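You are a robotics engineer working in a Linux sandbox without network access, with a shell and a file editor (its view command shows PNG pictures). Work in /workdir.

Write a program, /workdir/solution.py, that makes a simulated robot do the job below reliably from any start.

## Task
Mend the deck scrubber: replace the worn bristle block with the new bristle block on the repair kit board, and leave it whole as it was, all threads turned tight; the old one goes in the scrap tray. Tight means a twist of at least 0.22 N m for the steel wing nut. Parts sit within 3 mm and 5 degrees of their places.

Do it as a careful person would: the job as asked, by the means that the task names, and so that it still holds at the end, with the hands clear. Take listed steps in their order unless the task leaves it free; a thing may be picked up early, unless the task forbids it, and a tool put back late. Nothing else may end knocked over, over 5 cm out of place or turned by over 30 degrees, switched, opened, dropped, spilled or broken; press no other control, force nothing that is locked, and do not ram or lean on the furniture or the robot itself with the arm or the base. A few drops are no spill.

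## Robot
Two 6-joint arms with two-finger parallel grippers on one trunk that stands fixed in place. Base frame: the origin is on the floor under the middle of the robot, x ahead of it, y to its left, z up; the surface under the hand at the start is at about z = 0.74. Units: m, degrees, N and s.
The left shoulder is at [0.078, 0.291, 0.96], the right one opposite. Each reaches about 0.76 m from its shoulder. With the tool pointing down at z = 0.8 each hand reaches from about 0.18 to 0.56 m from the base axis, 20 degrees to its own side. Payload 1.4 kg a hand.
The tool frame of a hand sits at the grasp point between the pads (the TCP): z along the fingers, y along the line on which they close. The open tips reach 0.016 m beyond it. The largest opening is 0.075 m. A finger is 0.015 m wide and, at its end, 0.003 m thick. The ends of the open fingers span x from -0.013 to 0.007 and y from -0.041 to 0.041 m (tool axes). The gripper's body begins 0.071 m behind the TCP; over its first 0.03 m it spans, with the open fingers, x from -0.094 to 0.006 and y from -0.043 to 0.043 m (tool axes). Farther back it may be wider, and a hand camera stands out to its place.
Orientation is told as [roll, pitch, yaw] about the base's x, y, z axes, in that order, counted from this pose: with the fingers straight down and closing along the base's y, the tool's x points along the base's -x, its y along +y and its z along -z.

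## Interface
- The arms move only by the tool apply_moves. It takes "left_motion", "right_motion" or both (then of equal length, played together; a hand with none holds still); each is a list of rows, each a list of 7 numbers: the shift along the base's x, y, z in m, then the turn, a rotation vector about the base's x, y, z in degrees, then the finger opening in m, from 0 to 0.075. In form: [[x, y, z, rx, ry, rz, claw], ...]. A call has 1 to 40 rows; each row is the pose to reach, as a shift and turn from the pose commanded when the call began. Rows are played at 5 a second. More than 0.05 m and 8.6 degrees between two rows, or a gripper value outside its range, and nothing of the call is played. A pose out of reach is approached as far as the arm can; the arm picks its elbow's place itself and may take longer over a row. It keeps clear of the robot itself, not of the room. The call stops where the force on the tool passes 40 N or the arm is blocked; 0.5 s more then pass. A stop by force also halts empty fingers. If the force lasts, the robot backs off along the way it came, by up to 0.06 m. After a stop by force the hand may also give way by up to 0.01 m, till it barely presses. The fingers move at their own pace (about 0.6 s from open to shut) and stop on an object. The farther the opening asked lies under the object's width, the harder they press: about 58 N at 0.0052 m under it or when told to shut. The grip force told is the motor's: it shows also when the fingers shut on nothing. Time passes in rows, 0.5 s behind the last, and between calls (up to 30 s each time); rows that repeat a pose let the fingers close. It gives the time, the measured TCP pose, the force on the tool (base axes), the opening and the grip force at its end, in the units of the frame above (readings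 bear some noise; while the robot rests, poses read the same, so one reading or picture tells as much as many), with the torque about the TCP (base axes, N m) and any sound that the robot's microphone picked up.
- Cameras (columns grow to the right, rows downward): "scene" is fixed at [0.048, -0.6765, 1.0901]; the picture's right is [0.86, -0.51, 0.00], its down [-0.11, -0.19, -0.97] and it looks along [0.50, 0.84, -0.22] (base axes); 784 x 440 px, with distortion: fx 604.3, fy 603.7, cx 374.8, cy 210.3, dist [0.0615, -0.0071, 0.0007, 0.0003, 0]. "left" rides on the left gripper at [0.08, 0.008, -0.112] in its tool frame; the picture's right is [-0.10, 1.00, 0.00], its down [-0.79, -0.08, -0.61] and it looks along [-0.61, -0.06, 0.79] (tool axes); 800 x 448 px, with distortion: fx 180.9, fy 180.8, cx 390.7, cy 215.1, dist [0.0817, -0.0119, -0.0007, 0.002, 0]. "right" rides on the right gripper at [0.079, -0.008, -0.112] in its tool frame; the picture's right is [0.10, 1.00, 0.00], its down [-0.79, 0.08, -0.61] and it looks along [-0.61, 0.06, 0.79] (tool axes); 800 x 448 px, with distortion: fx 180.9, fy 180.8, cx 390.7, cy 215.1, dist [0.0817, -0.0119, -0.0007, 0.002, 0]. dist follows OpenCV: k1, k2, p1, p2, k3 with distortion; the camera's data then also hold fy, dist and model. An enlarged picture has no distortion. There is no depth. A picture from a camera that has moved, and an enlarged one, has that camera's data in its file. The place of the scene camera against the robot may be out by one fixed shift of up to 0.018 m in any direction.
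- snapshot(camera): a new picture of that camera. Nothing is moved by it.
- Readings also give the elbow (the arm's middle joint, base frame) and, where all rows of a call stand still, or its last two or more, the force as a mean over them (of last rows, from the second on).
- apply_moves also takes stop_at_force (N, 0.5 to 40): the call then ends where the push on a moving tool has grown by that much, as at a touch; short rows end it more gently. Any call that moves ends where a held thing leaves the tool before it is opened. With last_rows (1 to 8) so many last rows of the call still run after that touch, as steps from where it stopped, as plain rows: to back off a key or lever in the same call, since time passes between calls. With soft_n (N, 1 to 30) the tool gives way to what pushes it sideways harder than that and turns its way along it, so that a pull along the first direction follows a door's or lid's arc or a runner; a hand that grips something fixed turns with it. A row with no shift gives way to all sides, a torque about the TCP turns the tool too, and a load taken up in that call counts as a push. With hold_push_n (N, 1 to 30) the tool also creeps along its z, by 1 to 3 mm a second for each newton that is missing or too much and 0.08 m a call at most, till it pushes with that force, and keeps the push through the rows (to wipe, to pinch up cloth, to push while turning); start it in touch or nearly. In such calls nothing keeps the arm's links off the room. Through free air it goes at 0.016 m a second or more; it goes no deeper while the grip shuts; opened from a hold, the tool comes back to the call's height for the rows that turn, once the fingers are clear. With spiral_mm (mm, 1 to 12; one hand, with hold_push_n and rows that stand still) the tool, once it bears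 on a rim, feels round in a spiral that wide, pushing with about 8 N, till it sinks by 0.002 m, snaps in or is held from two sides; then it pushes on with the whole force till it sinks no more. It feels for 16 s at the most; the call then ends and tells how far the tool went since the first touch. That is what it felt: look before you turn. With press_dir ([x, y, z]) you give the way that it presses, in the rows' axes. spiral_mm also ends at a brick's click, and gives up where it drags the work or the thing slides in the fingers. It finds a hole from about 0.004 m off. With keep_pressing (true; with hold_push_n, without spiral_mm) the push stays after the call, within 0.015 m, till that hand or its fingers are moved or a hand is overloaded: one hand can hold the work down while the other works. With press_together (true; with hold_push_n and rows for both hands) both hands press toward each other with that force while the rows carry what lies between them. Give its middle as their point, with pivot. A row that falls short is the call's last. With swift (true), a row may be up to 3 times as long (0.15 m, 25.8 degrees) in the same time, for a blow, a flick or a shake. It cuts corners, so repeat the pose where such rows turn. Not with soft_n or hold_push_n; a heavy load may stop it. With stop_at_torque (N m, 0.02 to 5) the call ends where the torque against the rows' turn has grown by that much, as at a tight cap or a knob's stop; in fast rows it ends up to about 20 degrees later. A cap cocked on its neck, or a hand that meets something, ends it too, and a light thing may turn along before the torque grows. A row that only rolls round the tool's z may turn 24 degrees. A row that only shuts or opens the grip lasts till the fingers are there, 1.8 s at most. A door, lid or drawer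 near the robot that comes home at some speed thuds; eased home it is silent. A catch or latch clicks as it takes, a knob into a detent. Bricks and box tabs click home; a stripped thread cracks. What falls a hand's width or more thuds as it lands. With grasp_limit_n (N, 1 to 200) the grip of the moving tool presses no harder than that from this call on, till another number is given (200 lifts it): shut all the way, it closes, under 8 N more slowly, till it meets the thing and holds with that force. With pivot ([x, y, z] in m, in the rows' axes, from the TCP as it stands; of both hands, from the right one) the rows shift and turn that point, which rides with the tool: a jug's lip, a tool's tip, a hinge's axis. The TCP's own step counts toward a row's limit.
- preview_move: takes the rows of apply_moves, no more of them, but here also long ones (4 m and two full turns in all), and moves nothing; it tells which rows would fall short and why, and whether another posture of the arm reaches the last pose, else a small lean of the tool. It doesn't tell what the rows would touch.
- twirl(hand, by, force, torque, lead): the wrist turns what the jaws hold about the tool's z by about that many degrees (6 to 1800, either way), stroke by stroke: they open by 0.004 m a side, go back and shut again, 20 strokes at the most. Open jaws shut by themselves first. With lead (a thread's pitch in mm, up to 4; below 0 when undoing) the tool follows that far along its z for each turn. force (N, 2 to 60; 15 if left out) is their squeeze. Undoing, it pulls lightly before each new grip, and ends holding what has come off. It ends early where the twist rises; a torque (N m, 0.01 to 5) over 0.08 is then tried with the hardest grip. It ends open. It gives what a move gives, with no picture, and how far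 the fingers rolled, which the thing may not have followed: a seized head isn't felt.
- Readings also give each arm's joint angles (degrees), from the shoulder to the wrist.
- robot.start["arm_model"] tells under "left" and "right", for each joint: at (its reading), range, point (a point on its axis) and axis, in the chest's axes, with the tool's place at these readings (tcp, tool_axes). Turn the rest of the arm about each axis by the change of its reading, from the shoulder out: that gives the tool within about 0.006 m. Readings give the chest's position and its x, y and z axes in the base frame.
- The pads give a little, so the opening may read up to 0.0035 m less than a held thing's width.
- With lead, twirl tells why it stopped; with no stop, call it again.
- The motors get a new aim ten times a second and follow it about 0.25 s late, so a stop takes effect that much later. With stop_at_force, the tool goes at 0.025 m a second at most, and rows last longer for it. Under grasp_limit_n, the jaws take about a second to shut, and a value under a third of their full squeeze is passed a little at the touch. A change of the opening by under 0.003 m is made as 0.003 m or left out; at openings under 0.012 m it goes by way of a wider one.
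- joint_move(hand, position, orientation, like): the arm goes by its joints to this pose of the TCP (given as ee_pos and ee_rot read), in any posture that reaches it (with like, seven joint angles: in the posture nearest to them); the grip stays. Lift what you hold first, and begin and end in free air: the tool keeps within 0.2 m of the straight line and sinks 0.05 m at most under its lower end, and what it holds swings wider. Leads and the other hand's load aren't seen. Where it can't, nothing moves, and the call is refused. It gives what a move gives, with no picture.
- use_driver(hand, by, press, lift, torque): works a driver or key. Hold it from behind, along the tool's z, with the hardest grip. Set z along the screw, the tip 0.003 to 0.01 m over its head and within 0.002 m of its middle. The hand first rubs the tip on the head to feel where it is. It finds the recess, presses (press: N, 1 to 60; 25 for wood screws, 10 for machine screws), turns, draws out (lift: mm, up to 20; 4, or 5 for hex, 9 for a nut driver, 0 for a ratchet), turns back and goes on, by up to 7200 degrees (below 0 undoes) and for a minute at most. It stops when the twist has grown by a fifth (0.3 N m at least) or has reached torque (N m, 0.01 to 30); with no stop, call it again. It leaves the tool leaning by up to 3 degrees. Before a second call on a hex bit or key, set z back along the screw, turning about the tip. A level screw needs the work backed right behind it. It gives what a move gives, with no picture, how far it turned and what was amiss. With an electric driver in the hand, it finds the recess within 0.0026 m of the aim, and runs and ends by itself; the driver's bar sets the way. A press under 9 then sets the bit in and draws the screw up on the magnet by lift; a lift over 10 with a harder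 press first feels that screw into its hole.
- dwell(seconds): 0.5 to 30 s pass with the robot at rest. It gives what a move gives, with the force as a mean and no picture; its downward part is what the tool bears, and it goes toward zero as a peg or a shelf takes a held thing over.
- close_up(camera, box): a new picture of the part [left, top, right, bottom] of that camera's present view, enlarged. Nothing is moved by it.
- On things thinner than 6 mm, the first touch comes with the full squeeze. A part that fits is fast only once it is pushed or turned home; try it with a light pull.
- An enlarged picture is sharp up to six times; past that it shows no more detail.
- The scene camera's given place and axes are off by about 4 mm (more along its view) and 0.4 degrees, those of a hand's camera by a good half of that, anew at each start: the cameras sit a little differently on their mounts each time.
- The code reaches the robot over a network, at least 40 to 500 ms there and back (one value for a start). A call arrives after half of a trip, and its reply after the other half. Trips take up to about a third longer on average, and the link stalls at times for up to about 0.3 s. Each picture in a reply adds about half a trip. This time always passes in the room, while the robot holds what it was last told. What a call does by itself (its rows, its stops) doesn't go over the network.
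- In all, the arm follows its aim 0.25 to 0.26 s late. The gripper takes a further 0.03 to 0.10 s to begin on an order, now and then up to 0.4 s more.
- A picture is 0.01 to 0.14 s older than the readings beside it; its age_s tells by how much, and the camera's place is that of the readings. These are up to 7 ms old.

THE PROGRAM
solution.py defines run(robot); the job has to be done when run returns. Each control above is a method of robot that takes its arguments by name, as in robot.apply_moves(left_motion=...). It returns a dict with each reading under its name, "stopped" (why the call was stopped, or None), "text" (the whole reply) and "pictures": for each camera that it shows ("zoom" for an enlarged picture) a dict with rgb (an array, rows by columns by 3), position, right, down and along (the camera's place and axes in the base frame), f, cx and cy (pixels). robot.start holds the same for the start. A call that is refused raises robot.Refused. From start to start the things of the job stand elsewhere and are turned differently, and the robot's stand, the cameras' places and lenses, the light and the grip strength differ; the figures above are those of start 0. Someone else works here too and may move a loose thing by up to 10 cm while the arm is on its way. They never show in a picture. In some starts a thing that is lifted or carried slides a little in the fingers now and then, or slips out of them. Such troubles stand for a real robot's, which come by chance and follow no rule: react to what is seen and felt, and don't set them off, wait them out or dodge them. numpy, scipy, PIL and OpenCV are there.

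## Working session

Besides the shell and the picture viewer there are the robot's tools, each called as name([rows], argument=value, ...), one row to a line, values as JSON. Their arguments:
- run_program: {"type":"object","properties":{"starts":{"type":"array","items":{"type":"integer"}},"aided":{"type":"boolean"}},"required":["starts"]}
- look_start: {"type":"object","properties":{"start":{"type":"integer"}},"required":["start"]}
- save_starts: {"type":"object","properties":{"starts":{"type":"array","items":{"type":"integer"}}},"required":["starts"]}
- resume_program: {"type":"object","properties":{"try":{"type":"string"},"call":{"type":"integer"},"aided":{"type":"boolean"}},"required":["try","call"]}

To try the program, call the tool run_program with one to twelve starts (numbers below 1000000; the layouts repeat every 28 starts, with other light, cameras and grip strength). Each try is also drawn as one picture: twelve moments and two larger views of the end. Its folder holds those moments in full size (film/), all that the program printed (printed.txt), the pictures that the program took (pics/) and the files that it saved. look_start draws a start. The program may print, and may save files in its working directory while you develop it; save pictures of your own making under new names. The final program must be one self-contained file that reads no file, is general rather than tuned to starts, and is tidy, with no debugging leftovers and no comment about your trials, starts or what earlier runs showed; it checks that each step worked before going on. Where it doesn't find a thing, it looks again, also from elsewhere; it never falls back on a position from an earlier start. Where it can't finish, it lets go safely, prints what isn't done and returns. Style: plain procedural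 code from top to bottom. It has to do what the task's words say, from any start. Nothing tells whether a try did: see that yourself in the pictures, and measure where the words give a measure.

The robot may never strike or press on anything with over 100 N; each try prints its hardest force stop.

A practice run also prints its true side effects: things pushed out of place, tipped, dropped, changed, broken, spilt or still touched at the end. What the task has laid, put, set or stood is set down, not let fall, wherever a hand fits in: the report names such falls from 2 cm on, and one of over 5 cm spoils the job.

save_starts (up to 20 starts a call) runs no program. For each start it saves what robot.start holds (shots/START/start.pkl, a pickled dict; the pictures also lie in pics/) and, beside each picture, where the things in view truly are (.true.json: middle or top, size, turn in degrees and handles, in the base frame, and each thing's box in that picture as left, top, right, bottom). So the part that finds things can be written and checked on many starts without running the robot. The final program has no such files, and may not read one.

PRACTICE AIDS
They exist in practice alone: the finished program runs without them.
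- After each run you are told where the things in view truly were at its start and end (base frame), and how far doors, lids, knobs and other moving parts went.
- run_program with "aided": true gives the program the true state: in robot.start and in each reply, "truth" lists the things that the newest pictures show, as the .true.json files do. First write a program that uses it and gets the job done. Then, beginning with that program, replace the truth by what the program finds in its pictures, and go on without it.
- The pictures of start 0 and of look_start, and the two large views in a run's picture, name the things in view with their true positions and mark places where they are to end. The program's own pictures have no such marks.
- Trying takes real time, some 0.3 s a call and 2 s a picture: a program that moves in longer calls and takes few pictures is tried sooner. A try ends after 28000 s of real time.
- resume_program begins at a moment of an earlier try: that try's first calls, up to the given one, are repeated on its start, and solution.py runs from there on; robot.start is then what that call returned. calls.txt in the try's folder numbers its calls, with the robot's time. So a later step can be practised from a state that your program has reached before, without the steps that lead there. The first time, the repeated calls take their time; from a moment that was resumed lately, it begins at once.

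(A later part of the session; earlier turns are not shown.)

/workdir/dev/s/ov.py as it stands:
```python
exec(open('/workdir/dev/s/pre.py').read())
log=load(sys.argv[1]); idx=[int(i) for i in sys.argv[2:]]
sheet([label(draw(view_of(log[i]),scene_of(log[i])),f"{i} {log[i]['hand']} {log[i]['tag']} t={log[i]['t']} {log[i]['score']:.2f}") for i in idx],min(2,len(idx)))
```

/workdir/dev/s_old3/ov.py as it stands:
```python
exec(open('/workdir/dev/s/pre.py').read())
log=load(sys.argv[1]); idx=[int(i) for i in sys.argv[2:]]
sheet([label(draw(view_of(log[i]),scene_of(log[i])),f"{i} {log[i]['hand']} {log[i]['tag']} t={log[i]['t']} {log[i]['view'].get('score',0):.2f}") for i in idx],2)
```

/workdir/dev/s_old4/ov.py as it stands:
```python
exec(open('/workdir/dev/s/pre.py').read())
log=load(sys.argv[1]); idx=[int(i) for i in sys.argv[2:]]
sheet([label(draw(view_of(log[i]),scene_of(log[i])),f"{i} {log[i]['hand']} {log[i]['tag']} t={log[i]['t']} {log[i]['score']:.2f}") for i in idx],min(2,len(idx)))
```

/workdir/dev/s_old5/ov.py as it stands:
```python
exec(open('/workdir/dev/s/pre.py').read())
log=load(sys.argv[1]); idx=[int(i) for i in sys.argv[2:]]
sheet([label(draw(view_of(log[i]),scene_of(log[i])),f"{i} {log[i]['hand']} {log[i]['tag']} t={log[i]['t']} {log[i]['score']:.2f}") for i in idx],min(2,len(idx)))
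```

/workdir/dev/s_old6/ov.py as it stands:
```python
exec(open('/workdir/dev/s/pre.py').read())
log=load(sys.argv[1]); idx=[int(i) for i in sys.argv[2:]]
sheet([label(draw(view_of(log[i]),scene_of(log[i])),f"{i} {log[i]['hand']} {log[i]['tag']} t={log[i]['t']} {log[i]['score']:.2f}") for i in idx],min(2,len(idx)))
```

run_program(starts=[19,17,21,24,12,3,23,25,26,27,37,39])

```text
start 19: the program ran to its end; ended at 1251 s after 719 calls; force stops 0; side effects: none; picture: runs/038_start19/film.png
truly, at the start (base frame, m): bristle block middle [0.51, 0.134, 0.787], turned -90.0 degrees; bristle block middle [0.51, 0.078, 0.787], turned -90.0 degrees; bristle block middle [0.587, -0.182, 0.775], turned 62.0 degrees; bristle block middle [0.51, -0.034, 0.787], turned -90.0 degrees; clamp bar middle [0.476, 0.05, 0.772], turned -90.0 degrees; steel wing nut middle [0.476, 0.05, 0.788], turned -90.0 degrees; worn bristle block middle [0.51, 0.022, 0.778], turned -90.0 degrees; scrap top [0.505, 0.285, 0.753], turned -90.0 degrees; scrap tray middle [0.505, 0.285, 0.763], turned -90.0 degrees; scrubber holder middle [0.497, 0.05, 0.769], turned -90.0 degrees; repair kit board middle [0.49, 0.05, 0.747], turned -90.0 degrees; blue work t-shirt middle [0.457, -0.553, 0.784], its own corners (two of the hem, then the upper outer ends) [[0.466, -0.647, 0.743], [0.439, -0.543, 0.742], [0.586, -0.634, 0.752], [0.398, -0.622, 0.741]], the middle of its top edge [0.49, -0.443, 0.745], 12% lying open
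truly, at the end (base frame, m): bristle block middle [0.51, 0.135, 0.787], turned -90.0 degrees; bristle block middle [0.509, 0.079, 0.787], turned -91.0 degrees; bristle block middle [0.509, 0.022, 0.787], turned -91.0 degrees; bristle block middle [0.509, -0.033, 0.787], turned -91.0 degrees; clamp bar middle [0.476, 0.05, 0.772], turned -90.0 degrees; steel wing nut middle [0.475, 0.051, 0.788], turned 12.0 degrees; worn bristle block middle [0.509, 0.281, 0.77], turned -87.0 degrees; scrap top [0.505, 0.285, 0.753], turned -90.0 degrees; scrap tray middle [0.505, 0.285, 0.763], turned -90.0 degrees; blue work t-shirt middle [0.457, -0.553, 0.784], its own corners (two of the hem, then the upper outer ends) [[0.466, -0.647, 0.743], [0.439, -0.543, 0.742], [0.586, -0.634, 0.752], [0.398, -0.622, 0.741]], the middle of its top edge [0.49, -0.443, 0.745], 12% lying open; scrubber holder middle [0.497, 0.051, 0.769], turned -90.0 degrees; repair kit board middle [0.489, 0.05, 0.747], turned -90.0 degrees

start 17: the program ran to its end; ended at 1054 s after 723 calls; force stops 0; side effects: none; picture: runs/038_start17/film.png
truly, at the start (base frame, m): bristle block middle [0.407, 0.102, 0.787], turned -45.0 degrees; bristle block middle [0.447, 0.062, 0.787], turned -45.0 degrees; bristle block middle [0.589, -0.146, 0.775], turned -10.0 degrees; bristle block middle [0.526, -0.017, 0.787], turned -45.0 degrees; clamp bar middle [0.443, 0.018, 0.772], turned -45.0 degrees; steel wing nut middle [0.443, 0.018, 0.788], turned -45.0 degrees; worn bristle block middle [0.486, 0.022, 0.778], turned -45.0 degrees; scrap top [0.297, 0.205, 0.753], turned -45.0 degrees; scrap tray middle [0.297, 0.205, 0.763], turned -45.0 degrees; scrubber holder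 middle [0.458, 0.034, 0.769], turned -45.0 degrees; repair kit board middle [0.453, 0.028, 0.747], turned -45.0 degrees
truly, at the end (base frame, m): bristle block middle [0.407, 0.103, 0.787], turned -46.0 degrees; bristle block middle [0.446, 0.064, 0.787], turned -46.0 degrees; bristle block middle [0.486, 0.023, 0.787], turned -45.0 degrees; bristle block middle [0.525, -0.017, 0.787], turned -45.0 degrees; clamp bar middle [0.443, 0.019, 0.772], turned -46.0 degrees; steel wing nut middle [0.442, 0.019, 0.788], turned 57.0 degrees; worn bristle block middle [0.307, 0.2, 0.77], turned -45.0 degrees; scrap top [0.297, 0.206, 0.753], turned -45.0 degrees; scrap tray middle [0.297, 0.206, 0.763], turned -45.0 degrees; scrubber holder middle [0.457, 0.034, 0.769], turned -46.0 degrees; repair kit board middle [0.452, 0.029, 0.747], turned -45.0 degrees

start 21: the program ran to its end; ended at 731 s after 566 calls; force stops 0; side effects: none; picture: runs/038_start21/film.png
truly, at the start (base frame, m): bristle block middle [0.51, 0.134, 0.787], turned -90.0 degrees; bristle block middle [0.51, 0.078, 0.787], turned -90.0 degrees; bristle block middle [0.562, -0.224, 0.775], turned 55.0 degrees; bristle block middle [0.51, -0.034, 0.787], turned -90.0 degrees; clamp bar middle [0.476, 0.05, 0.772], turned -90.0 degrees; steel wing nut middle [0.476, 0.05, 0.788], turned -90.0 degrees; worn bristle block middle [0.51, 0.022, 0.778], turned -90.0 degrees; scrap top [0.505, 0.285, 0.753], turned -90.0 degrees; scrap tray middle [0.505, 0.285, 0.763], turned -90.0 degrees; scrubber holder middle [0.497, 0.05, 0.769], turned -90.0 degrees; repair kit board middle [0.49, 0.05, 0.747], turned -90.0 degrees
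truly, at the end (base frame, m): bristle block middle [0.51, 0.133, 0.787], turned -90.0 degrees; bristle block middle [0.51, 0.077, 0.787], turned -91.0 degrees; bristle block middle [0.51, 0.02, 0.787], turned -89.0 degrees; bristle block middle [0.511, -0.035, 0.787], turned -90.0 degrees; clamp bar middle [0.477, 0.05, 0.772], turned -90.0 degrees; steel wing nut middle [0.416, 0.106, 0.759], turned 82.0 degrees; worn bristle block middle [0.504, 0.284, 0.77], turned -87.0 degrees; scrap top [0.505, 0.285, 0.753], turned -90.0 degrees; scrap tray middle [0.505, 0.285, 0.763], turned -90.0 degrees; repair kit board middle [0.49, 0.05, 0.747], turned -90.0 degrees; scrubber holder middle [0.498, 0.049, 0.769], turned -90.0 degrees; blue work t-shirt middle [0.457, -0.553, 0.784], its own corners (two of the hem, then the upper outer ends) [[0.466, -0.647, 0.743], [0.439, -0.543, 0.742], [0.586, -0.634, 0.752], [0.398, -0.622, 0.741]], the middle of its top edge [0.49, -0.443, 0.745], 12% lying open
Not done, because the left hand does not get where it has to go: put nut back.

start 24: the program ran to its end; ended at 1120 s after 788 calls; force stops 0; side effects: none; picture: runs/038_start24/film.png
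truly, at the start (base frame, m): bristle block middle [0.407, 0.101, 0.787], turned -45.0 degrees; bristle block middle [0.447, 0.062, 0.787], turned -45.0 degrees; bristle block middle [0.56, -0.122, 0.775], turned -150.0 degrees; bristle block middle [0.526, -0.017, 0.787], turned -45.0 degrees; clamp bar middle [0.443, 0.018, 0.772], turned -45.0 degrees; steel wing nut middle [0.443, 0.018, 0.788], turned -45.0 degrees; worn bristle block middle [0.486, 0.022, 0.778], turned -45.0 degrees; scrap top [0.297, 0.205, 0.753], turned -45.0 degrees; scrap tray middle [0.297, 0.205, 0.763], turned -45.0 degrees; scrubber holder middle [0.458, 0.033, 0.769], turned -45.0 degrees; repair kit board middle [0.453, 0.028, 0.747], turned -45.0 degrees
truly, at the end (base frame, m): bristle block middle [0.407, 0.103, 0.787], turned -45.0 degrees; bristle block middle [0.446, 0.063, 0.787], turned -46.0 degrees; bristle block middle [0.486, 0.022, 0.787], turned -45.0 degrees; bristle block middle [0.525, -0.017, 0.787], turned -45.0 degrees; clamp bar middle [0.443, 0.018, 0.772], turned -45.0 degrees; steel wing nut middle [0.442, 0.019, 0.788], turned 56.0 degrees; worn bristle block middle [0.303, 0.201, 0.77], turned -46.0 degrees; scrap top [0.297, 0.205, 0.753], turned -45.0 degrees; scrap tray middle [0.297, 0.205, 0.763], turned -45.0 degrees; scrubber holder middle [0.458, 0.034, 0.769], turned -46.0 degrees; repair kit board middle [0.453, 0.029, 0.747], turned -45.0 degrees

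start 12: the program ran to its end; ended at 1060 s after 733 calls; force stops 0; side effects: none; picture: runs/038_start12/film.png
truly, at the start (base frame, m): bristle block middle [0.51, 0.134, 0.787], turned -90.0 degrees; bristle block middle [0.51, 0.078, 0.787], turned -90.0 degrees; bristle block middle [0.518, -0.201, 0.775], turned 115.0 degrees; bristle block middle [0.51, -0.034, 0.787], turned -90.0 degrees; clamp bar middle [0.476, 0.05, 0.772], turned -90.0 degrees; steel wing nut middle [0.476, 0.05, 0.788], turned -90.0 degrees; worn bristle block middle [0.51, 0.022, 0.778], turned -90.0 degrees; scrap top [0.505, 0.285, 0.753], turned -90.0 degrees; scrubber holder middle [0.497, 0.05, 0.769], turned -90.0 degrees; repair kit board middle [0.49, 0.05, 0.747], turned -90.0 degrees; scrap tray middle [0.505, 0.285, 0.763], turned -90.0 degrees
truly, at the end (base frame, m): bristle block middle [0.51, 0.134, 0.787], turned -90.0 degrees; bristle block middle [0.51, 0.079, 0.787], turned -91.0 degrees; bristle block middle [0.51, 0.022, 0.787], turned -91.0 degrees; bristle block middle [0.509, -0.033, 0.787], turned -91.0 degrees; clamp bar middle [0.476, 0.05, 0.772], turned -90.0 degrees; steel wing nut middle [0.476, 0.051, 0.788], turned 14.0 degrees; worn bristle block middle [0.505, 0.286, 0.77], turned -87.0 degrees; scrap top [0.505, 0.285, 0.753], turned -90.0 degrees; scrap tray middle [0.505, 0.285, 0.763], turned -90.0 degrees; blue work t-shirt middle [0.457, -0.553, 0.784], its own corners (two of the hem, then the upper outer ends) [[0.466, -0.647, 0.743], [0.439, -0.543, 0.742], [0.586, -0.634, 0.752], [0.398, -0.622, 0.741]], the middle of its top edge [0.49, -0.443, 0.745], 12% lying open; scrubber holder middle [0.497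, 0.05, 0.769], turned -91.0 degrees; repair kit board middle [0.49, 0.05, 0.747], turned -90.0 degrees

start 3: the program ran to its end; ended at 1157 s after 762 calls; force stops 0; side effects: none; picture: runs/038_start3/film.png
truly, at the start (base frame, m): bristle block middle [0.407, 0.102, 0.787], turned -45.0 degrees; bristle block middle [0.447, 0.062, 0.787], turned -45.0 degrees; bristle block middle [0.623, -0.164, 0.775], turned 2.0 degrees; bristle block middle [0.526, -0.017, 0.787], turned -45.0 degrees; clamp bar middle [0.443, 0.018, 0.772], turned -45.0 degrees; steel wing nut middle [0.443, 0.018, 0.788], turned -45.0 degrees; worn bristle block middle [0.486, 0.022, 0.778], turned -45.0 degrees; scrap top [0.297, 0.205, 0.753], turned -45.0 degrees; scrap tray middle [0.297, 0.205, 0.763], turned -45.0 degrees; scrubber holder middle [0.458, 0.034, 0.769], turned -45.0 degrees; repair kit board middle [0.453, 0.028, 0.747], turned -45.0 degrees
truly, at the end (base frame, m): bristle block middle [0.407, 0.102, 0.787], turned -45.0 degrees; bristle block middle [0.446, 0.062, 0.787], turned -46.0 degrees; bristle block middle [0.486, 0.022, 0.787], turned -45.0 degrees; bristle block middle [0.525, -0.018, 0.787], turned -45.0 degrees; clamp bar middle [0.442, 0.017, 0.772], turned -46.0 degrees; steel wing nut middle [0.442, 0.019, 0.788], turned 43.0 degrees; worn bristle block middle [0.299, 0.202, 0.77], turned -45.0 degrees; scrap top [0.297, 0.205, 0.753], turned -45.0 degrees; scrap tray middle [0.297, 0.205, 0.763], turned -45.0 degrees; scrubber holder middle [0.457, 0.034, 0.769], turned -46.0 degrees; repair kit board middle [0.452, 0.028, 0.747], turned -45.0 degrees

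start 23: the program ran to its end; ended at 1108 s after 719 calls; force stops 0; side effects: none; picture: runs/038_start23/film.png
truly, at the start (base frame, m): bristle block middle [0.51, 0.134, 0.787], turned -90.0 degrees; bristle block middle [0.51, 0.078, 0.787], turned -90.0 degrees; bristle block middle [0.553, -0.152, 0.775], turned -175.0 degrees; bristle block middle [0.51, -0.034, 0.787], turned -90.0 degrees; clamp bar middle [0.476, 0.05, 0.772], turned -90.0 degrees; steel wing nut middle [0.476, 0.05, 0.788], turned -90.0 degrees; worn bristle block middle [0.51, 0.022, 0.778], turned -90.0 degrees; scrap top [0.505, 0.285, 0.753], turned -90.0 degrees; scrap tray middle [0.505, 0.285, 0.763], turned -90.0 degrees; scrubber holder middle [0.497, 0.05, 0.769], turned -90.0 degrees; repair kit board middle [0.49, 0.05, 0.747], turned -90.0 degrees; blue work t-shirt middle [0.457, -0.553, 0.784], its own corners (two of the hem, then the upper outer ends) [[0.466, -0.647, 0.743], [0.439, -0.543, 0.742], [0.586, -0.634, 0.752], [0.398, -0.622, 0.741]], the middle of its top edge [0.49, -0.443, 0.745], 12% lying open
truly, at the end (base frame, m): bristle block middle [0.51, 0.134, 0.787], turned -91.0 degrees; bristle block middle [0.51, 0.078, 0.787], turned -91.0 degrees; bristle block middle [0.509, 0.021, 0.787], turned -90.0 degrees; bristle block middle [0.509, -0.034, 0.787], turned -91.0 degrees; clamp bar middle [0.475, 0.049, 0.772], turned -90.0 degrees; steel wing nut middle [0.476, 0.05, 0.788], turned 10.0 degrees; worn bristle block middle [0.516, 0.28, 0.77], turned -90.0 degrees; scrap top [0.505, 0.285, 0.753], turned -90.0 degrees; scrap tray middle [0.505, 0.285, 0.763], turned -90.0 degrees; blue work t-shirt middle [0.457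, -0.553, 0.784], its own corners (two of the hem, then the upper outer ends) [[0.466, -0.647, 0.743], [0.439, -0.543, 0.742], [0.586, -0.634, 0.752], [0.398, -0.622, 0.741]], the middle of its top edge [0.49, -0.443, 0.745], 12% lying open; scrubber holder middle [0.497, 0.05, 0.769], turned -91.0 degrees; repair kit board middle [0.49, 0.05, 0.747], turned -90.0 degrees

start 25: the program ran to its end; ended at 1017 s after 721 calls; force stops 0; side effects: none; picture: runs/038_start25/film.png
truly, at the start (base frame, m): bristle block middle [0.51, 0.134, 0.787], turned -90.0 degrees; bristle block middle [0.51, 0.078, 0.787], turned -90.0 degrees; bristle block middle [0.549, -0.188, 0.775], turned 74.0 degrees; bristle block middle [0.51, -0.034, 0.787], turned -90.0 degrees; clamp bar middle [0.476, 0.05, 0.772], turned -90.0 degrees; steel wing nut middle [0.476, 0.05, 0.788], turned -90.0 degrees; worn bristle block middle [0.51, 0.022, 0.778], turned -90.0 degrees; scrap top [0.505, 0.285, 0.753], turned -90.0 degrees; scrap tray middle [0.505, 0.285, 0.763], turned -90.0 degrees; scrubber holder middle [0.497, 0.05, 0.769], turned -90.0 degrees; repair kit board middle [0.49, 0.05, 0.747], turned -90.0 degrees
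truly, at the end (base frame, m): bristle block middle [0.51, 0.135, 0.787], turned -90.0 degrees; bristle block middle [0.509, 0.079, 0.787], turned -91.0 degrees; bristle block middle [0.509, 0.022, 0.787], turned -90.0 degrees; bristle block middle [0.509, -0.033, 0.787], turned -91.0 degrees; clamp bar middle [0.475, 0.05, 0.772], turned -91.0 degrees; steel wing nut middle [0.476, 0.051, 0.788], turned 4.0 degrees; worn bristle block middle [0.517, 0.28, 0.77], turned -90.0 degrees; scrap top [0.505, 0.285, 0.753], turned -90.0 degrees; scrap tray middle [0.505, 0.285, 0.763], turned -90.0 degrees; blue work t-shirt middle [0.457, -0.553, 0.784], its own corners (two of the hem, then the upper outer ends) [[0.466, -0.647, 0.743], [0.439, -0.543, 0.742], [0.586, -0.634, 0.752], [0.398, -0.622, 0.741]], the middle of its top edge [0.49, -0.443, 0.745], 12% lying open; scrubber holder middle [0.497, 0.051, 0.769], turned -91.0 degrees; repair kit board middle [0.49, 0.05, 0.747], turned -90.0 degrees

start 26: the program ran to its end; ended at 992 s after 720 calls; force stops 0; side effects: none; picture: runs/038_start26/film.png
truly, at the start (base frame, m): bristle block middle [0.51, 0.134, 0.787], turned -90.0 degrees; bristle block middle [0.51, 0.078, 0.787], turned -90.0 degrees; bristle block middle [0.527, -0.216, 0.775], turned -38.0 degrees; bristle block middle [0.51, -0.034, 0.787], turned -90.0 degrees; clamp bar middle [0.476, 0.05, 0.772], turned -90.0 degrees; steel wing nut middle [0.476, 0.05, 0.788], turned -90.0 degrees; worn bristle block middle [0.51, 0.022, 0.778], turned -90.0 degrees; scrap top [0.505, 0.285, 0.753], turned -90.0 degrees; scrap tray middle [0.505, 0.285, 0.763], turned -90.0 degrees; scrubber holder middle [0.497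, 0.05, 0.769], turned -90.0 degrees; repair kit board middle [0.49, 0.05, 0.747], turned -90.0 degrees
truly, at the end (base frame, m): bristle block middle [0.51, 0.135, 0.787], turned -90.0 degrees; bristle block middle [0.509, 0.079, 0.787], turned -91.0 degrees; bristle block middle [0.509, 0.022, 0.787], turned -90.0 degrees; bristle block middle [0.509, -0.033, 0.787], turned -91.0 degrees; clamp bar middle [0.475, 0.05, 0.772], turned -90.0 degrees; steel wing nut middle [0.476, 0.051, 0.788], turned 10.0 degrees; worn bristle block middle [0.511, 0.279, 0.77], turned -90.0 degrees; scrap top [0.505, 0.285, 0.753], turned -90.0 degrees; scrap tray middle [0.505, 0.285, 0.763], turned -90.0 degrees; blue work t-shirt middle [0.457, -0.553, 0.784], its own corners (two of the hem, then the upper outer ends) [[0.466, -0.647, 0.743], [0.439, -0.543, 0.742], [0.586, -0.634, 0.752], [0.398, -0.622, 0.741]], the middle of its top edge [0.49, -0.443, 0.745], 12% lying open; scrubber holder middle [0.497, 0.051, 0.769], turned -91.0 degrees; repair kit board middle [0.49, 0.05, 0.747], turned -90.0 degrees

start 27: the program ran to its end; ended at 1093 s after 767 calls; force stops 0; side effects: none; picture: runs/038_start27/film.png
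truly, at the start (base frame, m): bristle block middle [0.51, 0.134, 0.787], turned -90.0 degrees; bristle block middle [0.51, 0.078, 0.787], turned -90.0 degrees; bristle block middle [0.565, -0.121, 0.775], turned 102.0 degrees; bristle block middle [0.51, -0.034, 0.787], turned -90.0 degrees; clamp bar middle [0.476, 0.05, 0.772], turned -90.0 degrees; steel wing nut middle [0.476, 0.05, 0.788], turned -90.0 degrees; worn bristle block middle [0.51, 0.022, 0.778], turned -90.0 degrees; scrap top [0.505, 0.285, 0.753], turned -90.0 degrees; blue work t-shirt middle [0.457, -0.553, 0.784], its own corners (two of the hem, then the upper outer ends) [[0.466, -0.647, 0.743], [0.439, -0.543, 0.742], [0.586, -0.634, 0.752], [0.398, -0.622, 0.741]], the middle of its top edge [0.49, -0.443, 0.745], 12% lying open; scrap tray middle [0.505, 0.285, 0.763], turned -90.0 degrees; scrubber holder middle [0.497, 0.05, 0.769], turned -90.0 degrees; repair kit board middle [0.49, 0.05, 0.747], turned -90.0 degrees
truly, at the end (base frame, m): bristle block middle [0.51, 0.134, 0.787], turned -90.0 degrees; bristle block middle [0.509, 0.079, 0.787], turned -91.0 degrees; bristle block middle [0.509, 0.022, 0.787], turned -90.0 degrees; bristle block middle [0.509, -0.034, 0.787], turned -91.0 degrees; clamp bar middle [0.475, 0.05, 0.772], turned -90.0 degrees; steel wing nut middle [0.476, 0.051, 0.788], turned 9.0 degrees; worn bristle block middle [0.51, 0.282, 0.77], turned -87.0 degrees; scrap top [0.505, 0.285, 0.753], turned -90.0 degrees; scrap tray middle [0.505, 0.285, 0.763], turned -90.0 degrees; blue work t-shirt middle [0.457, -0.553, 0.784], its own corners (two of the hem, then the upper outer ends) [[0.466, -0.647, 0.743], [0.439, -0.543, 0.742], [0.586, -0.634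, 0.752], [0.398, -0.622, 0.741]], the middle of its top edge [0.49, -0.443, 0.745], 12% lying open; scrubber holder middle [0.497, 0.051, 0.769], turned -91.0 degrees; repair kit board middle [0.49, 0.05, 0.747], turned -90.0 degrees

start 37: the program ran to its end; ended at 1025 s after 577 calls; force stops 0; side effects: none; picture: runs/038_start37/film.png
truly, at the start (base frame, m): bristle block middle [0.407, 0.101, 0.787], turned -45.0 degrees; bristle block middle [0.447, 0.062, 0.787], turned -45.0 degrees; bristle block middle [0.571, -0.132, 0.775], turned -157.0 degrees; bristle block middle [0.526, -0.017, 0.787], turned -45.0 degrees; clamp bar middle [0.443, 0.018, 0.772], turned -45.0 degrees; steel wing nut middle [0.443, 0.018, 0.788], turned -45.0 degrees; worn bristle block middle [0.486, 0.022, 0.778], turned -45.0 degrees; scrap top [0.297, 0.205, 0.753], turned -45.0 degrees; scrap tray middle [0.297, 0.205, 0.763], turned -45.0 degrees; scrubber holder middle [0.458, 0.033, 0.769], turned -45.0 degrees; repair kit board middle [0.453, 0.028, 0.747], turned -45.0 degrees
truly, at the end (base frame, m): bristle block middle [0.408, 0.101, 0.787], turned -45.0 degrees; bristle block middle [0.448, 0.062, 0.787], turned -45.0 degrees; bristle block middle [0.488, 0.022, 0.787], turned -45.0 degrees; bristle block middle [0.527, -0.017, 0.787], turned -45.0 degrees; clamp bar middle [0.445, 0.018, 0.772], turned -45.0 degrees; steel wing nut middle [0.444, 0.018, 0.795], turned 136.0 degrees; worn bristle block middle [0.295, 0.2, 0.77], turned -48.0 degrees; scrap top [0.297, 0.205, 0.753], turned -45.0 degrees; scrap tray middle [0.297, 0.205, 0.763], turned -45.0 degrees; scrubber holder middle [0.459, 0.033, 0.769], turned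 -45.0 degrees; repair kit board middle [0.453, 0.028, 0.747], turned -45.0 degrees
Not done, because the right hand does not get where it has to go: put nut back.

start 39: the program ran to its end; ended at 1111 s after 766 calls; force stops 0; side effects: none; picture: runs/038_start39/film.png
truly, at the start (base frame, m): bristle block middle [0.407, 0.101, 0.787], turned -45.0 degrees; bristle block middle [0.447, 0.062, 0.787], turned -45.0 degrees; bristle block middle [0.643, -0.168, 0.775], turned -67.0 degrees; bristle block middle [0.526, -0.017, 0.787], turned -45.0 degrees; clamp bar middle [0.443, 0.018, 0.772], turned -45.0 degrees; steel wing nut middle [0.443, 0.018, 0.788], turned -45.0 degrees; worn bristle block middle [0.486, 0.022, 0.778], turned -45.0 degrees; scrap top [0.297, 0.205, 0.753], turned -45.0 degrees; scrap tray middle [0.297, 0.205, 0.763], turned -45.0 degrees; scrubber holder middle [0.458, 0.033, 0.769], turned -45.0 degrees; repair kit board middle [0.453, 0.028, 0.747], turned -45.0 degrees
truly, at the end (base frame, m): bristle block middle [0.407, 0.102, 0.787], turned -46.0 degrees; bristle block middle [0.446, 0.062, 0.787], turned -46.0 degrees; bristle block middle [0.486, 0.022, 0.787], turned -45.0 degrees; bristle block middle [0.525, -0.018, 0.787], turned -45.0 degrees; clamp bar middle [0.442, 0.017, 0.772], turned -46.0 degrees; steel wing nut middle [0.442, 0.018, 0.788], turned 62.0 degrees; worn bristle block middle [0.292, 0.201, 0.77], turned -46.0 degrees; scrap top [0.297, 0.205, 0.753], turned -45.0 degrees; scrap tray middle [0.297, 0.205, 0.763], turned -45.0 degrees; scrubber holder middle [0.457, 0.033, 0.769], turned -46.0 degrees; repair kit board middle [0.452, 0.028, 0.747], turned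 -45.0 degrees
```

```bash
cd /workdir/dev/s; grep -c TROUBLE /workdir/runs/038_*/notes.txt; grep -H "TROUBLE\|BLOCKED\|MISSED\|MET\|EVENT" /workdir/runs/038_*/notes.txt | cut -c19-260; grep -h "^tray" /workdir/runs/038_*/notes.txt
```

```text
/workdir/runs/038_start12/notes.txt:1
/workdir/runs/038_start17/notes.txt:7
/workdir/runs/038_start19/notes.txt:0
/workdir/runs/038_start21/notes.txt:7
/workdir/runs/038_start23/notes.txt:0
/workdir/runs/038_start24/notes.txt:4
/workdir/runs/038_start25/notes.txt:1
/workdir/runs/038_start26/notes.txt:0
/workdir/runs/038_start27/notes.txt:1
/workdir/runs/038_start3/notes.txt:6
/workdir/runs/038_start37/notes.txt:9
/workdir/runs/038_start39/notes.txt:5
start12/notes.txt:TROUBLE the right hand has lost sight of the holder 590.6
start17/notes.txt:TROUBLE a block is out of reach 419.9
start17/notes.txt:TROUBLE the left hand has lost sight of the holder 425.5
start17/notes.txt:TROUBLE the left hand has lost sight of the holder 437.0
start17/notes.txt:TROUBLE the left hand has lost sight of the holder 448.4
start17/notes.txt:TROUBLE the left hand has lost sight of the holder 459.8
start17/notes.txt:TROUBLE the fingers do not get hold of the new block 536.2
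start17/notes.txt:TROUBLE the fingers do not get hold of the new block 549.0
start21/notes.txt:MET t 693.6 tip [ 10.98 -34.02  58.96] yaw -86.52 lag [0. 0. 0.] F [-15.87  11.04   0.  ] w 3.0 57.5  
start21/notes.txt:TROUBLE the wing nut has met something on its way 695.0
start21/notes.txt:BLOCKED [ 16.16 -22.42  -0.24  -6.24  -5.01   2.74] dth: 0.0406 right_finger_force: 0.1 right_joint angles: [-6.8, -6.8, 0.0, 110.3, 70.2, 88.0, -6.6] right_elbow: [0.0492, -0.2992, 1.222] left joints allow a turn about the 
start21/notes.txt:BLOCKED [ 10.47 -18.71   2.64  -5.    -3.51   2.6 ] width: 0.0406 right_finger_force: 0.0 right_joint angles: [-6.8, -6.8, 0.0, 110.3, 70.2, 88.0, -6.6] right_elbow: [0.0492, -0.2992, 1.222] left joints allow a turn about th
start21/notes.txt:TROUBLE the left hand does not get where it has to go 713.9
start21/notes.txt:BLOCKED [ 14.94 -20.09  -0.78  -5.78  -4.68   2.55] dth: 0.0406 right_finger_force: 0.1 right_joint angles: [-6.8, -6.8, 0.0, 110.3, 70.2, 88.0, -6.6] right_elbow: [0.0492, -0.2992, 1.222] left joints allow a turn about the 
start21/notes.txt:BLOCKED [ 15.53 -19.4    2.2   -5.2   -3.84   2.6 ] width: 0.0406 right_finger_force: 0.1 right_joint angles: [-6.8, -6.8, 0.0, 110.3, 70.2, 88.0, -6.6] right_elbow: [0.0492, -0.2992, 1.222] left joints allow a turn about th
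start21/notes.txt:TROUBLE the left hand does not get where it has to go 717.4
start21/notes.txt:BLOCKED [ 17.16 -21.13   2.68  -5.02  -4.11   2.63] width: 0.0406 right_finger_force: 0.1 right_joint angles: [-6.8, -6.8, 0.0, 110.3, 70.2, 88.0, -6.6] right_elbow: [0.0492, -0.2992, 1.222] left joints allow a turn about th
start21/notes.txt:BLOCKED [ 15.74 -20.46   2.91  -5.11  -4.16   2.57] width: 0.0406 right_finger_force: 0.1 right_joint angles: [-6.8, -6.8, 0.0, 110.3, 70.2, 88.0, -6.6] right_elbow: [0.0492, -0.2992, 1.222] left joints allow a turn about th
start21/notes.txt:TROUBLE the left hand does not get where it has to go 720.6
start21/notes.txt:BLOCKED [ 16.73 -22.05  -3.73  -6.41  -5.42   2.82] dth: 0.0406 right_finger_force: 0.0 right_joint angles: [-6.8, -6.8, 0.0, 110.3, 70.2, 88.0, -6.6] right_elbow: [0.0492, -0.2992, 1.222] left joints allow a turn about the 
start21/notes.txt:BLOCKED [ 13.82 -20.83  -2.93  -6.18  -5.11   2.54] idth: 0.0406 right_finger_force: 0.0 right_joint angles: [-6.8, -6.8, 0.0, 110.3, 70.2, 88.0, -6.6] right_elbow: [0.0492, -0.2992, 1.222] left joints allow a turn about the
start21/notes.txt:TROUBLE the left hand does not get where it has to go 724.5
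start21/notes.txt:BLOCKED [ 114.7  -140.44   51.16  -54.1   -76.77   89.04] dth: 0.0406 right_finger_force: 0.0 right_joint angles: [-6.8, -6.8, 0.0, 110.3, 70.2, 88.0, -6.6] right_elbow: [0.0492, -0.2992, 1.222] left joints allow a turn abou
start21/notes.txt:TROUBLE the left hand does not get where it has to go 727.5
start21/notes.txt:BLOCKED [ 122.5  -145.73   49.1   -58.46  -79.87   89.85] dth: 0.0406 right_finger_force: 0.0 right_joint angles: [-6.8, -6.8, 0.0, 110.3, 70.2, 88.0, -6.6] right_elbow: [0.0492, -0.2992, 1.222] left joints allow a turn abou
start21/notes.txt:TROUBLE the left hand does not get where it has to go 729.1
start21/notes.txt:BLOCKED [ 46.33  74.75 127.97 -28.54 -97.62 111.75] dth: 0.0406 right_finger_force: 0.2 right_joint angles: [-6.8, -6.8, 0.0, 110.3, 70.2, 88.0, -6.6] right_elbow: [0.0492, -0.2992, 1.222] left joints allow a turn about the 
start24/notes.txt:TROUBLE the left hand has lost sight of the holder 485.2
start24/notes.txt:TROUBLE a block is out of reach 494.6
start24/notes.txt:TROUBLE the left hand has lost sight of the holder 642.2
start24/notes.txt:TROUBLE the clamp bar is not where it was 651.0
start25/notes.txt:TROUBLE the new block is not where it was 465.2
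start27/notes.txt:EVENT 494 664.3 None stopped in row 8 (left hand): the held thing left the tool; the commanded pose is now the measured one
start27/notes.txt:TROUBLE the clamp bar slipped out of the fingers 664.3
start3/notes.txt:TROUBLE the right hand has lost sight of the holder 25.7
start3/notes.txt:TROUBLE a block is out of reach 452.5
start3/notes.txt:TROUBLE the left hand has lost sight of the holder 463.9
start3/notes.txt:TROUBLE the left hand has lost sight of the holder 475.9
start3/notes.txt:TROUBLE the left hand has lost sight of the holder 488.9
start3/notes.txt:TROUBLE the left hand has lost sight of the holder 652.7
start37/notes.txt:TROUBLE the new block is not home 783.3
start37/notes.txt:TROUBLE the left hand has lost sight of the holder 816.9
start37/notes.txt:BLOCKED [ 7.31 -0.19  3.93 -0.51  0.64 70.4 ] ch, approached as far as the arm can: row 14 (row 14: joint 4 at its end (1 is at the shoulder); short by 0.002 m and 4.0 degrees) right joints allow a turn about the tool's z of
start37/notes.txt:TROUBLE the right hand does not get where it has to go 983.8
start37/notes.txt:BLOCKED [ 2.99 -2.84  2.78 -1.62  1.42 88.03] ach, approached as far as the arm can: row 12 (row 12: joint 4 at its end (1 is at the shoulder); short by 0.003 m and 7.0 degrees) right joints allow a turn about the tool's z o
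start37/notes.txt:TROUBLE the right hand does not get where it has to go 990.5
start37/notes.txt:BLOCKED [ 8.91 -4.53  5.98 -0.68 -0.16 80.68] h, approached as far as the arm can: row 13 (row 13: joint 4 at its end (1 is at the shoulder); short by 0.003 m and 7.0 degrees) right joints allow a turn about the tool's z of:
start37/notes.txt:TROUBLE the right hand does not get where it has to go 997.6
start37/notes.txt:BLOCKED [  0.06  -5.37   3.25  -1.86   1.76 109.32]  reach, approached as far as the arm can: row 9 (row 9: joint 4 at its end (1 is at the shoulder); short by 0.003 m and 7.0 degrees) right joints allow a turn about the too
start37/notes.txt:TROUBLE the right hand does not get where it has to go 1003.1
start37/notes.txt:BLOCKED [ 6.12 -6.03  6.97 -0.96  0.41 94.16] h, approached as far as the arm can: row 11 (row 11: joint 4 at its end (1 is at the shoulder); short by 0.003 m and 7.0 degrees) right joints allow a turn about the tool's z of:
start37/notes.txt:TROUBLE the right hand does not get where it has to go 1009.4
start37/notes.txt:BLOCKED [  4.11  -7.1    6.8   -1.41   0.42 104.37] ach, approached as far as the arm can: row 9 (row 9: joint 4 at its end (1 is at the shoulder); short by 0.002 m and 4.0 degrees) right joints allow a turn about the tool's
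start37/notes.txt:TROUBLE the right hand does not get where it has to go 1015.1
start37/notes.txt:BLOCKED [  9.21 -11.51  10.44   0.2   -1.14 114.89] f reach, approached as far as the arm can: row 8 (row 8: joint 4 at its end (1 is at the shoulder); short by 0.002 m and 7.0 degrees) right joints allow a turn about the to
start37/notes.txt:TROUBLE the right hand does not get where it has to go 1021.4
start39/notes.txt:TROUBLE the fingers do not get hold of the new block 524.9
start39/notes.txt:TROUBLE the fingers do not get hold of the new block 531.5
start39/notes.txt:TROUBLE the clamp bar is not where it was 601.1
start39/notes.txt:TROUBLE the left hand has lost sight of the holder 610.3
start39/notes.txt:TROUBLE the clamp bar is not where it was 618.6
tray [ 28. 238.   0.   0.   0.   3.] 0.98
tray [ 32. 254.   0.   0.   0.  15.] 0.67
tray [ 32. 238.   0.   0.   0.  -3.] 1.0
tray [ 32. 242.   0.   0.   0.   0.] 0.74
tray [ 32. 234.   0.   0.   0.   0.] 0.94
tray [ 28. 236.   0.   0.   0.   0.] 0.94
tray [ 28. 236.   0.   0.   0.   0.] 0.92
tray [ 30. 236.   0.   0.   0.   0.] 0.93
tray [ 28. 234.   0.   0.   0.   0.] 0.92
tray [ 24. 254.   0.   0.   0.  12.] 0.66
tray [ 30. 234.   0.   0.   0.   0.] 0.95
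tray [ 28. 238.   0.   0.   0.   3.] 1.0
tray [ 10. 250.   0.   0.   0.  -3.] 0.69
tray [ 26. 238.   0.   0.   0.   0.] 1.0
tray [ 26. 238.   0.   0.   0.   3.] 0.99
tray [ 22. 254.   0.   0.   0.  12.] 0.7
tray [ 30. 238.   0.   0.   0.   0.] 0.99
tray [ 38. 236.   0.   0.   0.   0.] 0.99
tray [ 22. 248.   0.   0.   0.  -3.] 0.7
tray [ 28. 240.   0.   0.   0.   0.] 1.0
tray [ 30. 234.   0.   0.   0.   0.] 0.99
tray [ 30. 238.   0.   0.   0.   0.] 0.85
tray [ 30. 234.   0.   0.   0.   0.] 0.99
tray [ 40. 248.   0.   0.   0.   3.] 0.69
tray [ 32. 240.   0.   0.   0.   0.] 0.81
tray [ 30. 238.   0.   0.   0.   0.] 1.0
tray [ 30. 246.   0.   0.   0.   6.] 0.73
tray [ 28. 240.   0.   0.   0.   3.] 1.0
tray [ 32. 236.   0.   0.   0.   0.] 0.99
tray [ 18. 250.   0.   0.   0.  -3.] 0.7
tray [ 26. 238.   0.   0.   0.  -3.] 1.0
tray [ 24. 238.   0.   0.   0.   3.] 1.0
tray [ 12. 246.   0.   0.   0.   6.] 0.72
tray [ 26. 240.   0.   0.   0.  -3.] 1.0
tray [ 26. 238.   0.   0.   0.   0.] 0.79
tray [ 32. 232.   0.   0.   0.   0.] 1.0
tray [ 28. 236.   0.   0.   0.   0.] 0.97
tray [ 26. 234.   0.   0.   0.   0.] 0.99
tray [ 30. 236.   0.   0.   0.   0.] 0.98
tray [ 24. 250.   0.   0.   0.   9.] 0.64
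tray [ 30. 232.   0.   0.   0.   0.] 1.0
tray [ 28. 234.   0.   0.   0.  -3.] 0.99
tray [ 30. 250.   0.   0.   0.  15.] 0.74
tray [ 26. 244.   0.   0.   0.   3.] 0.82
tray [ 30. 232.   0.   0.   0.   0.] 1.0
tray [ 38. 250.   0.   0.   0.   3.] 0.62
tray [ 22. 240.   0.   0.   0.   0.] 0.85
```

```bash
cd /workdir/dev/s; sed -n '/===== scrap/,/===== put_bar/p' /workdir/runs/038_start17/notes.txt | grep -v "^see worn\|held" | cut -c1-200 | head -150
```

```text
===== scrap_worn_block 416.1
look left [ -5.26  25.54 -30.09 -11.94  -0.96   0.38] [0.51 0.5  0.53] 168
      #80 c259 t420
tray [ 32. 242.   0.   0.   0.   0.] 0.74
      #81 c259 t420
TROUBLE a block is out of reach 419.9
CHECKPOINT trouble259 call 259 t 419.9
look left [  7.45 -29.6   34.99   9.15   2.55  -1.43] [0.4  0.58 0.61] 151
      #82 c261 t422
tray [ 32. 234.   0.   0.   0.   0.] 0.94
      #83 c261 t422
look left [-15.94  -1.88  -1.26   1.62  -0.07  -2.57] [0.12 0.11 0.12 0.13 0.12 0.11 0.16 0.13 0.11 0.12] 1055
      #84 c264 t426
TROUBLE the left hand has lost sight of the holder 425.5
CHECKPOINT trouble264 call 264 t 425.5
holder left [450.7   -4.74 749.  ] 42.0 0.57
look left [ 12.35 -21.58 -16.22   3.87   1.85  -1.57] [0.37 0.54 0.54] 611
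      #85 c267 t430
look left [ 4.04 -0.32 22.46  0.05 -0.29  0.22] [0.39 0.6  0.27] 199
      #86 c269 t433
tray [ 28. 236.   0.   0.   0.   0.] 0.94
      #87 c269 t433
look left [ 2.02 -4.93  0.56  3.7  -3.05  2.13] [0.11 0.11 0.13 0.17 0.12 0.12 0.14 0.13 0.12 0.14] 976
      #88 c272 t437
TROUBLE the left hand has lost sight of the holder 437.0
CHECKPOINT trouble272 call 272 t 437.0
holder left [429.73   3.55 749.  ] 42.0 0.57
look left [  1.47  -8.39 -10.68   0.5   -0.13  -0.53] [0.42 0.56 0.56] 620
      #89 c275 t441
look left [ 5.49  1.54 15.5  -0.83 -0.28  0.33] [0.42 0.61 0.26] 198
      #90 c277 t445
tray [ 28. 236.   0.   0.   0.   0.] 0.92
      #91 c277 t445
look left [-12.     4.16  -9.5   -1.47   0.17  -3.02] [0.12 0.1  0.12 0.12 0.1  0.12 0.19 0.14 0.12 0.13] 1078
      #92 c280 t448
TROUBLE the left hand has lost sight of the holder 448.4
CHECKPOINT trouble280 call 280 t 448.4
holder left [434.51  -0.43 749.  ] 44.0 0.56
look left [-2.55 -8.37 -7.74  0.91  0.19  0.9 ] [0.41 0.55 0.55] 610
      #93 c283 t453
look left [ 3.46  0.87 12.96 -0.67 -0.31  0.15] [0.46 0.59 0.59] 176
      #94 c285 t456
tray [ 30. 236.   0.   0.   0.   0.] 0.93
      #95 c285 t456
look left [-10.22   3.62 -12.26   0.31  -1.08  -0.16] [0.13 0.13 0.18 0.11 0.12 0.09 0.38 0.15 0.12 0.14] 1066
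      #96 c288 t460
TROUBLE the left hand has lost sight of the holder 459.8
CHECKPOINT trouble288 call 288 t 459.8
holder left [436.85   5.76 749.  ] 40.0 0.52
look left [ 8.7  -8.29 -5.61  0.7   0.55 -3.06] [0.41 0.54 0.54] 608
      #97 c291 t464
look left [ 2.45  2.28 10.86 -0.88 -0.33  0.18] [0.46 0.58 0.6 ] 185
      #98 c293 t467
tray [ 28. 234.   0.   0.   0.   0.] 0.92
      #99 c293 t467
look left [-10.07   3.43 -12.24   0.4   -1.94  -0.38] [0.1  0.13 0.21 0.13 0.12 0.16 0.5 ] 1053
      #100 c296 t471
look left [ 0.16  1.1  -0.92 -0.69  0.67 -0.42] [0.43 0.44 0.43 0.44 0.44 0.44 0.23 0.23 0.25 0.25] 1020
      #101 c298 t473
   descend [-0.49  0.31 -0.72]
slide 14 t 480.7 tip [ 25.47 -28.4   26.82] yaw -0.33 lag [-2.83  0.01 -1.22] F [-1.15  9.46  0.2 ] w 32.6 15.5  
slide -6 t 482.4 tip [  5.49 -28.41  27.71] yaw -0.02 lag [-3.59  0.21 -0.4 ] F [ 1.99 -8.88  0.4 ] w 32.6 15.5  
slide -31 t 484.4 tip [-22.04 -28.25  28.88] yaw -0.23 lag [-1.96  0.24  0.87] F [ 0.02  3.18 -2.2 ] w 32.6 15.5  
look left [ 0.61 -1.82 -1.98  0.95 -1.43  0.81] [0.5  0.51 0.29] 690
      #102 c306 t486
      #103 c307 t486
      #104 c307 t486
      #105 c307 t486
look left [-2.14  0.69  0.46  0.13 -0.36 -0.2 ] [0.57 0.55 0.28] 552
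      #106 c310 t490
      #107 c311 t490
      #108 c313 t492
      #109 c316 t494
      #110 c319 t496
      #111 c322 t499
tray [ 24. 254.   0.   0.   0.  12.] 0.66
      #112 c323 t499
      #113 c326 t501
      #114 c329 t504
lowered [1.7, 2.2, 1.3, 1.9, 3.6, 8.5, 22.2] t 511.4 tip [ 36.33 233.72   7.98] yaw 0.06 lag [-1.51 -1.02 -4.53] F [-1.72  1.1  22.2 ] w 32.0 51.7  
   set down worn block [ 28.48 233.71  -8.67   0.01  -0.05  -0.15]
      #115 c340 t514
look left [ 8.35 -8.39 15.32 -0.4   1.64 -0.53] [0.36 0.4  0.36 0.41 0.58] 174
      #116 c343 t518
tray [ 30. 234.   0.   0.   0.   0.] 0.95
      #117 c343 t518
CHECKPOINT scrap_worn_block call 343 t 517.9
===== fit_new_block 517.9
look right [-6.    0.74  5.02 -1.16 -2.06 -0.15] [0.57 0.57 0.58] 570
      #118 c346 t523
   merits [0.66 0.56 0.45]
see new block [ -12.   -220.94    0.03    0.47    0.21   34.1 ] 0.59
      #119 c346 t523
plan 0 40 0.0 False
see new block [   1.97 -208.05   -0.22    0.39   -0.26 -146.21] 0.53
      #120 c348 t528
   merit 0.52
plan 90 25 -45.0 True
see new block [ -13.75 -217.25    2.38    0.38    0.58   33.97] 0.58
      #121 c350 t532
   merit 0.69
plan 0 40 0.0 False
see new block [   2.96 -207.64   -0.05   -0.34    0.15 -146.45] 0.59
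      #122 c352 t536
   merit 0.46
TROUBLE the fingers do not get hold of the new block 536.2
CHECKPOINT trouble352 call 352 t 536.2
plan 90 25 -45.0 True
see new block [ -14.09 -216.58    3.71   -0.15    0.26   34.16] 0.59
      #123 c354 t541
   merit 0.69
plan 0 35 0.0 False
see new block [   1.78 -209.04   -0.06    0.06   -1.07 -146.47] 0.49
      #124 c356 t545
   merit 0.45
plan 90 25 -45.0 True
see new block [ -13.55 -217.24    3.62   -3.23   -0.73   34.13] 0.72
      #125 c358 t549
   merit 0.7
TROUBLE the fingers do not get hold of the new block 549.0
CHECKPOINT trouble358 call 358 t 549.0
plan 0 30 0.0 False
see new block [ -10.14 -217.33    1.26   -2.28   -0.56   33.92] 0.6
      #126 c360 t553
   merit 0.47
see new block [ -12.98 -217.92    0.63   -1.3    -0.09   33.73] 0.68
      #127 c362 t554
   merit 0.61
   descend [-0.17 -0.4   0.29]
see new block [ -11.71 -217.75    3.47   -0.97    0.17   33.96] 0.61
      #128 c367 t560
see new block [ -11.1  -218.57   24.71   -0.3    -0.66   33.75] 0.66
      #129 c369 t562
see new block [ -20.81 -217.24   20.56   -0.19    0.9    26.89] 0.69
      #130 c371 t563
see new block [ -37.49 -217.6    25.26    0.17    0.27   13.69] 0.69
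      #131 c374 t565
see new block [ -55.26 -217.93   26.13    0.11    0.33   -0.27] 0.71
      #132 c377 t568
see new block [ -56.01 -195.59   26.2     0.17    0.36   -0.22] 0.71
      #133 c379 t569
see new block [ -54.3  -150.29   26.57    0.18   -0.07    0.06] 0.67
      #134 c382 t571
look right [-2.14 -3.11 -3.16  0.05 -0.35 -0.21] [0.61 0.6  0.6 ] 468
      #135 c383 t571
see new block [ -55.11 -126.77   26.23    0.02    0.19    0.04] 0.68
      #136 c385 t573
see new block [-54.33 -77.01  27.38  -0.06  -0.08   0.19] 0.67
      #137 c388 t575
see new block [-54.49 -27.83  26.87   0.     0.39  -0.15] 0.62
```

```bash
cd /workdir/dev/s; python3 ov.py 038_start17 80 82 84 86 120 121
```

```text
(no output)
```

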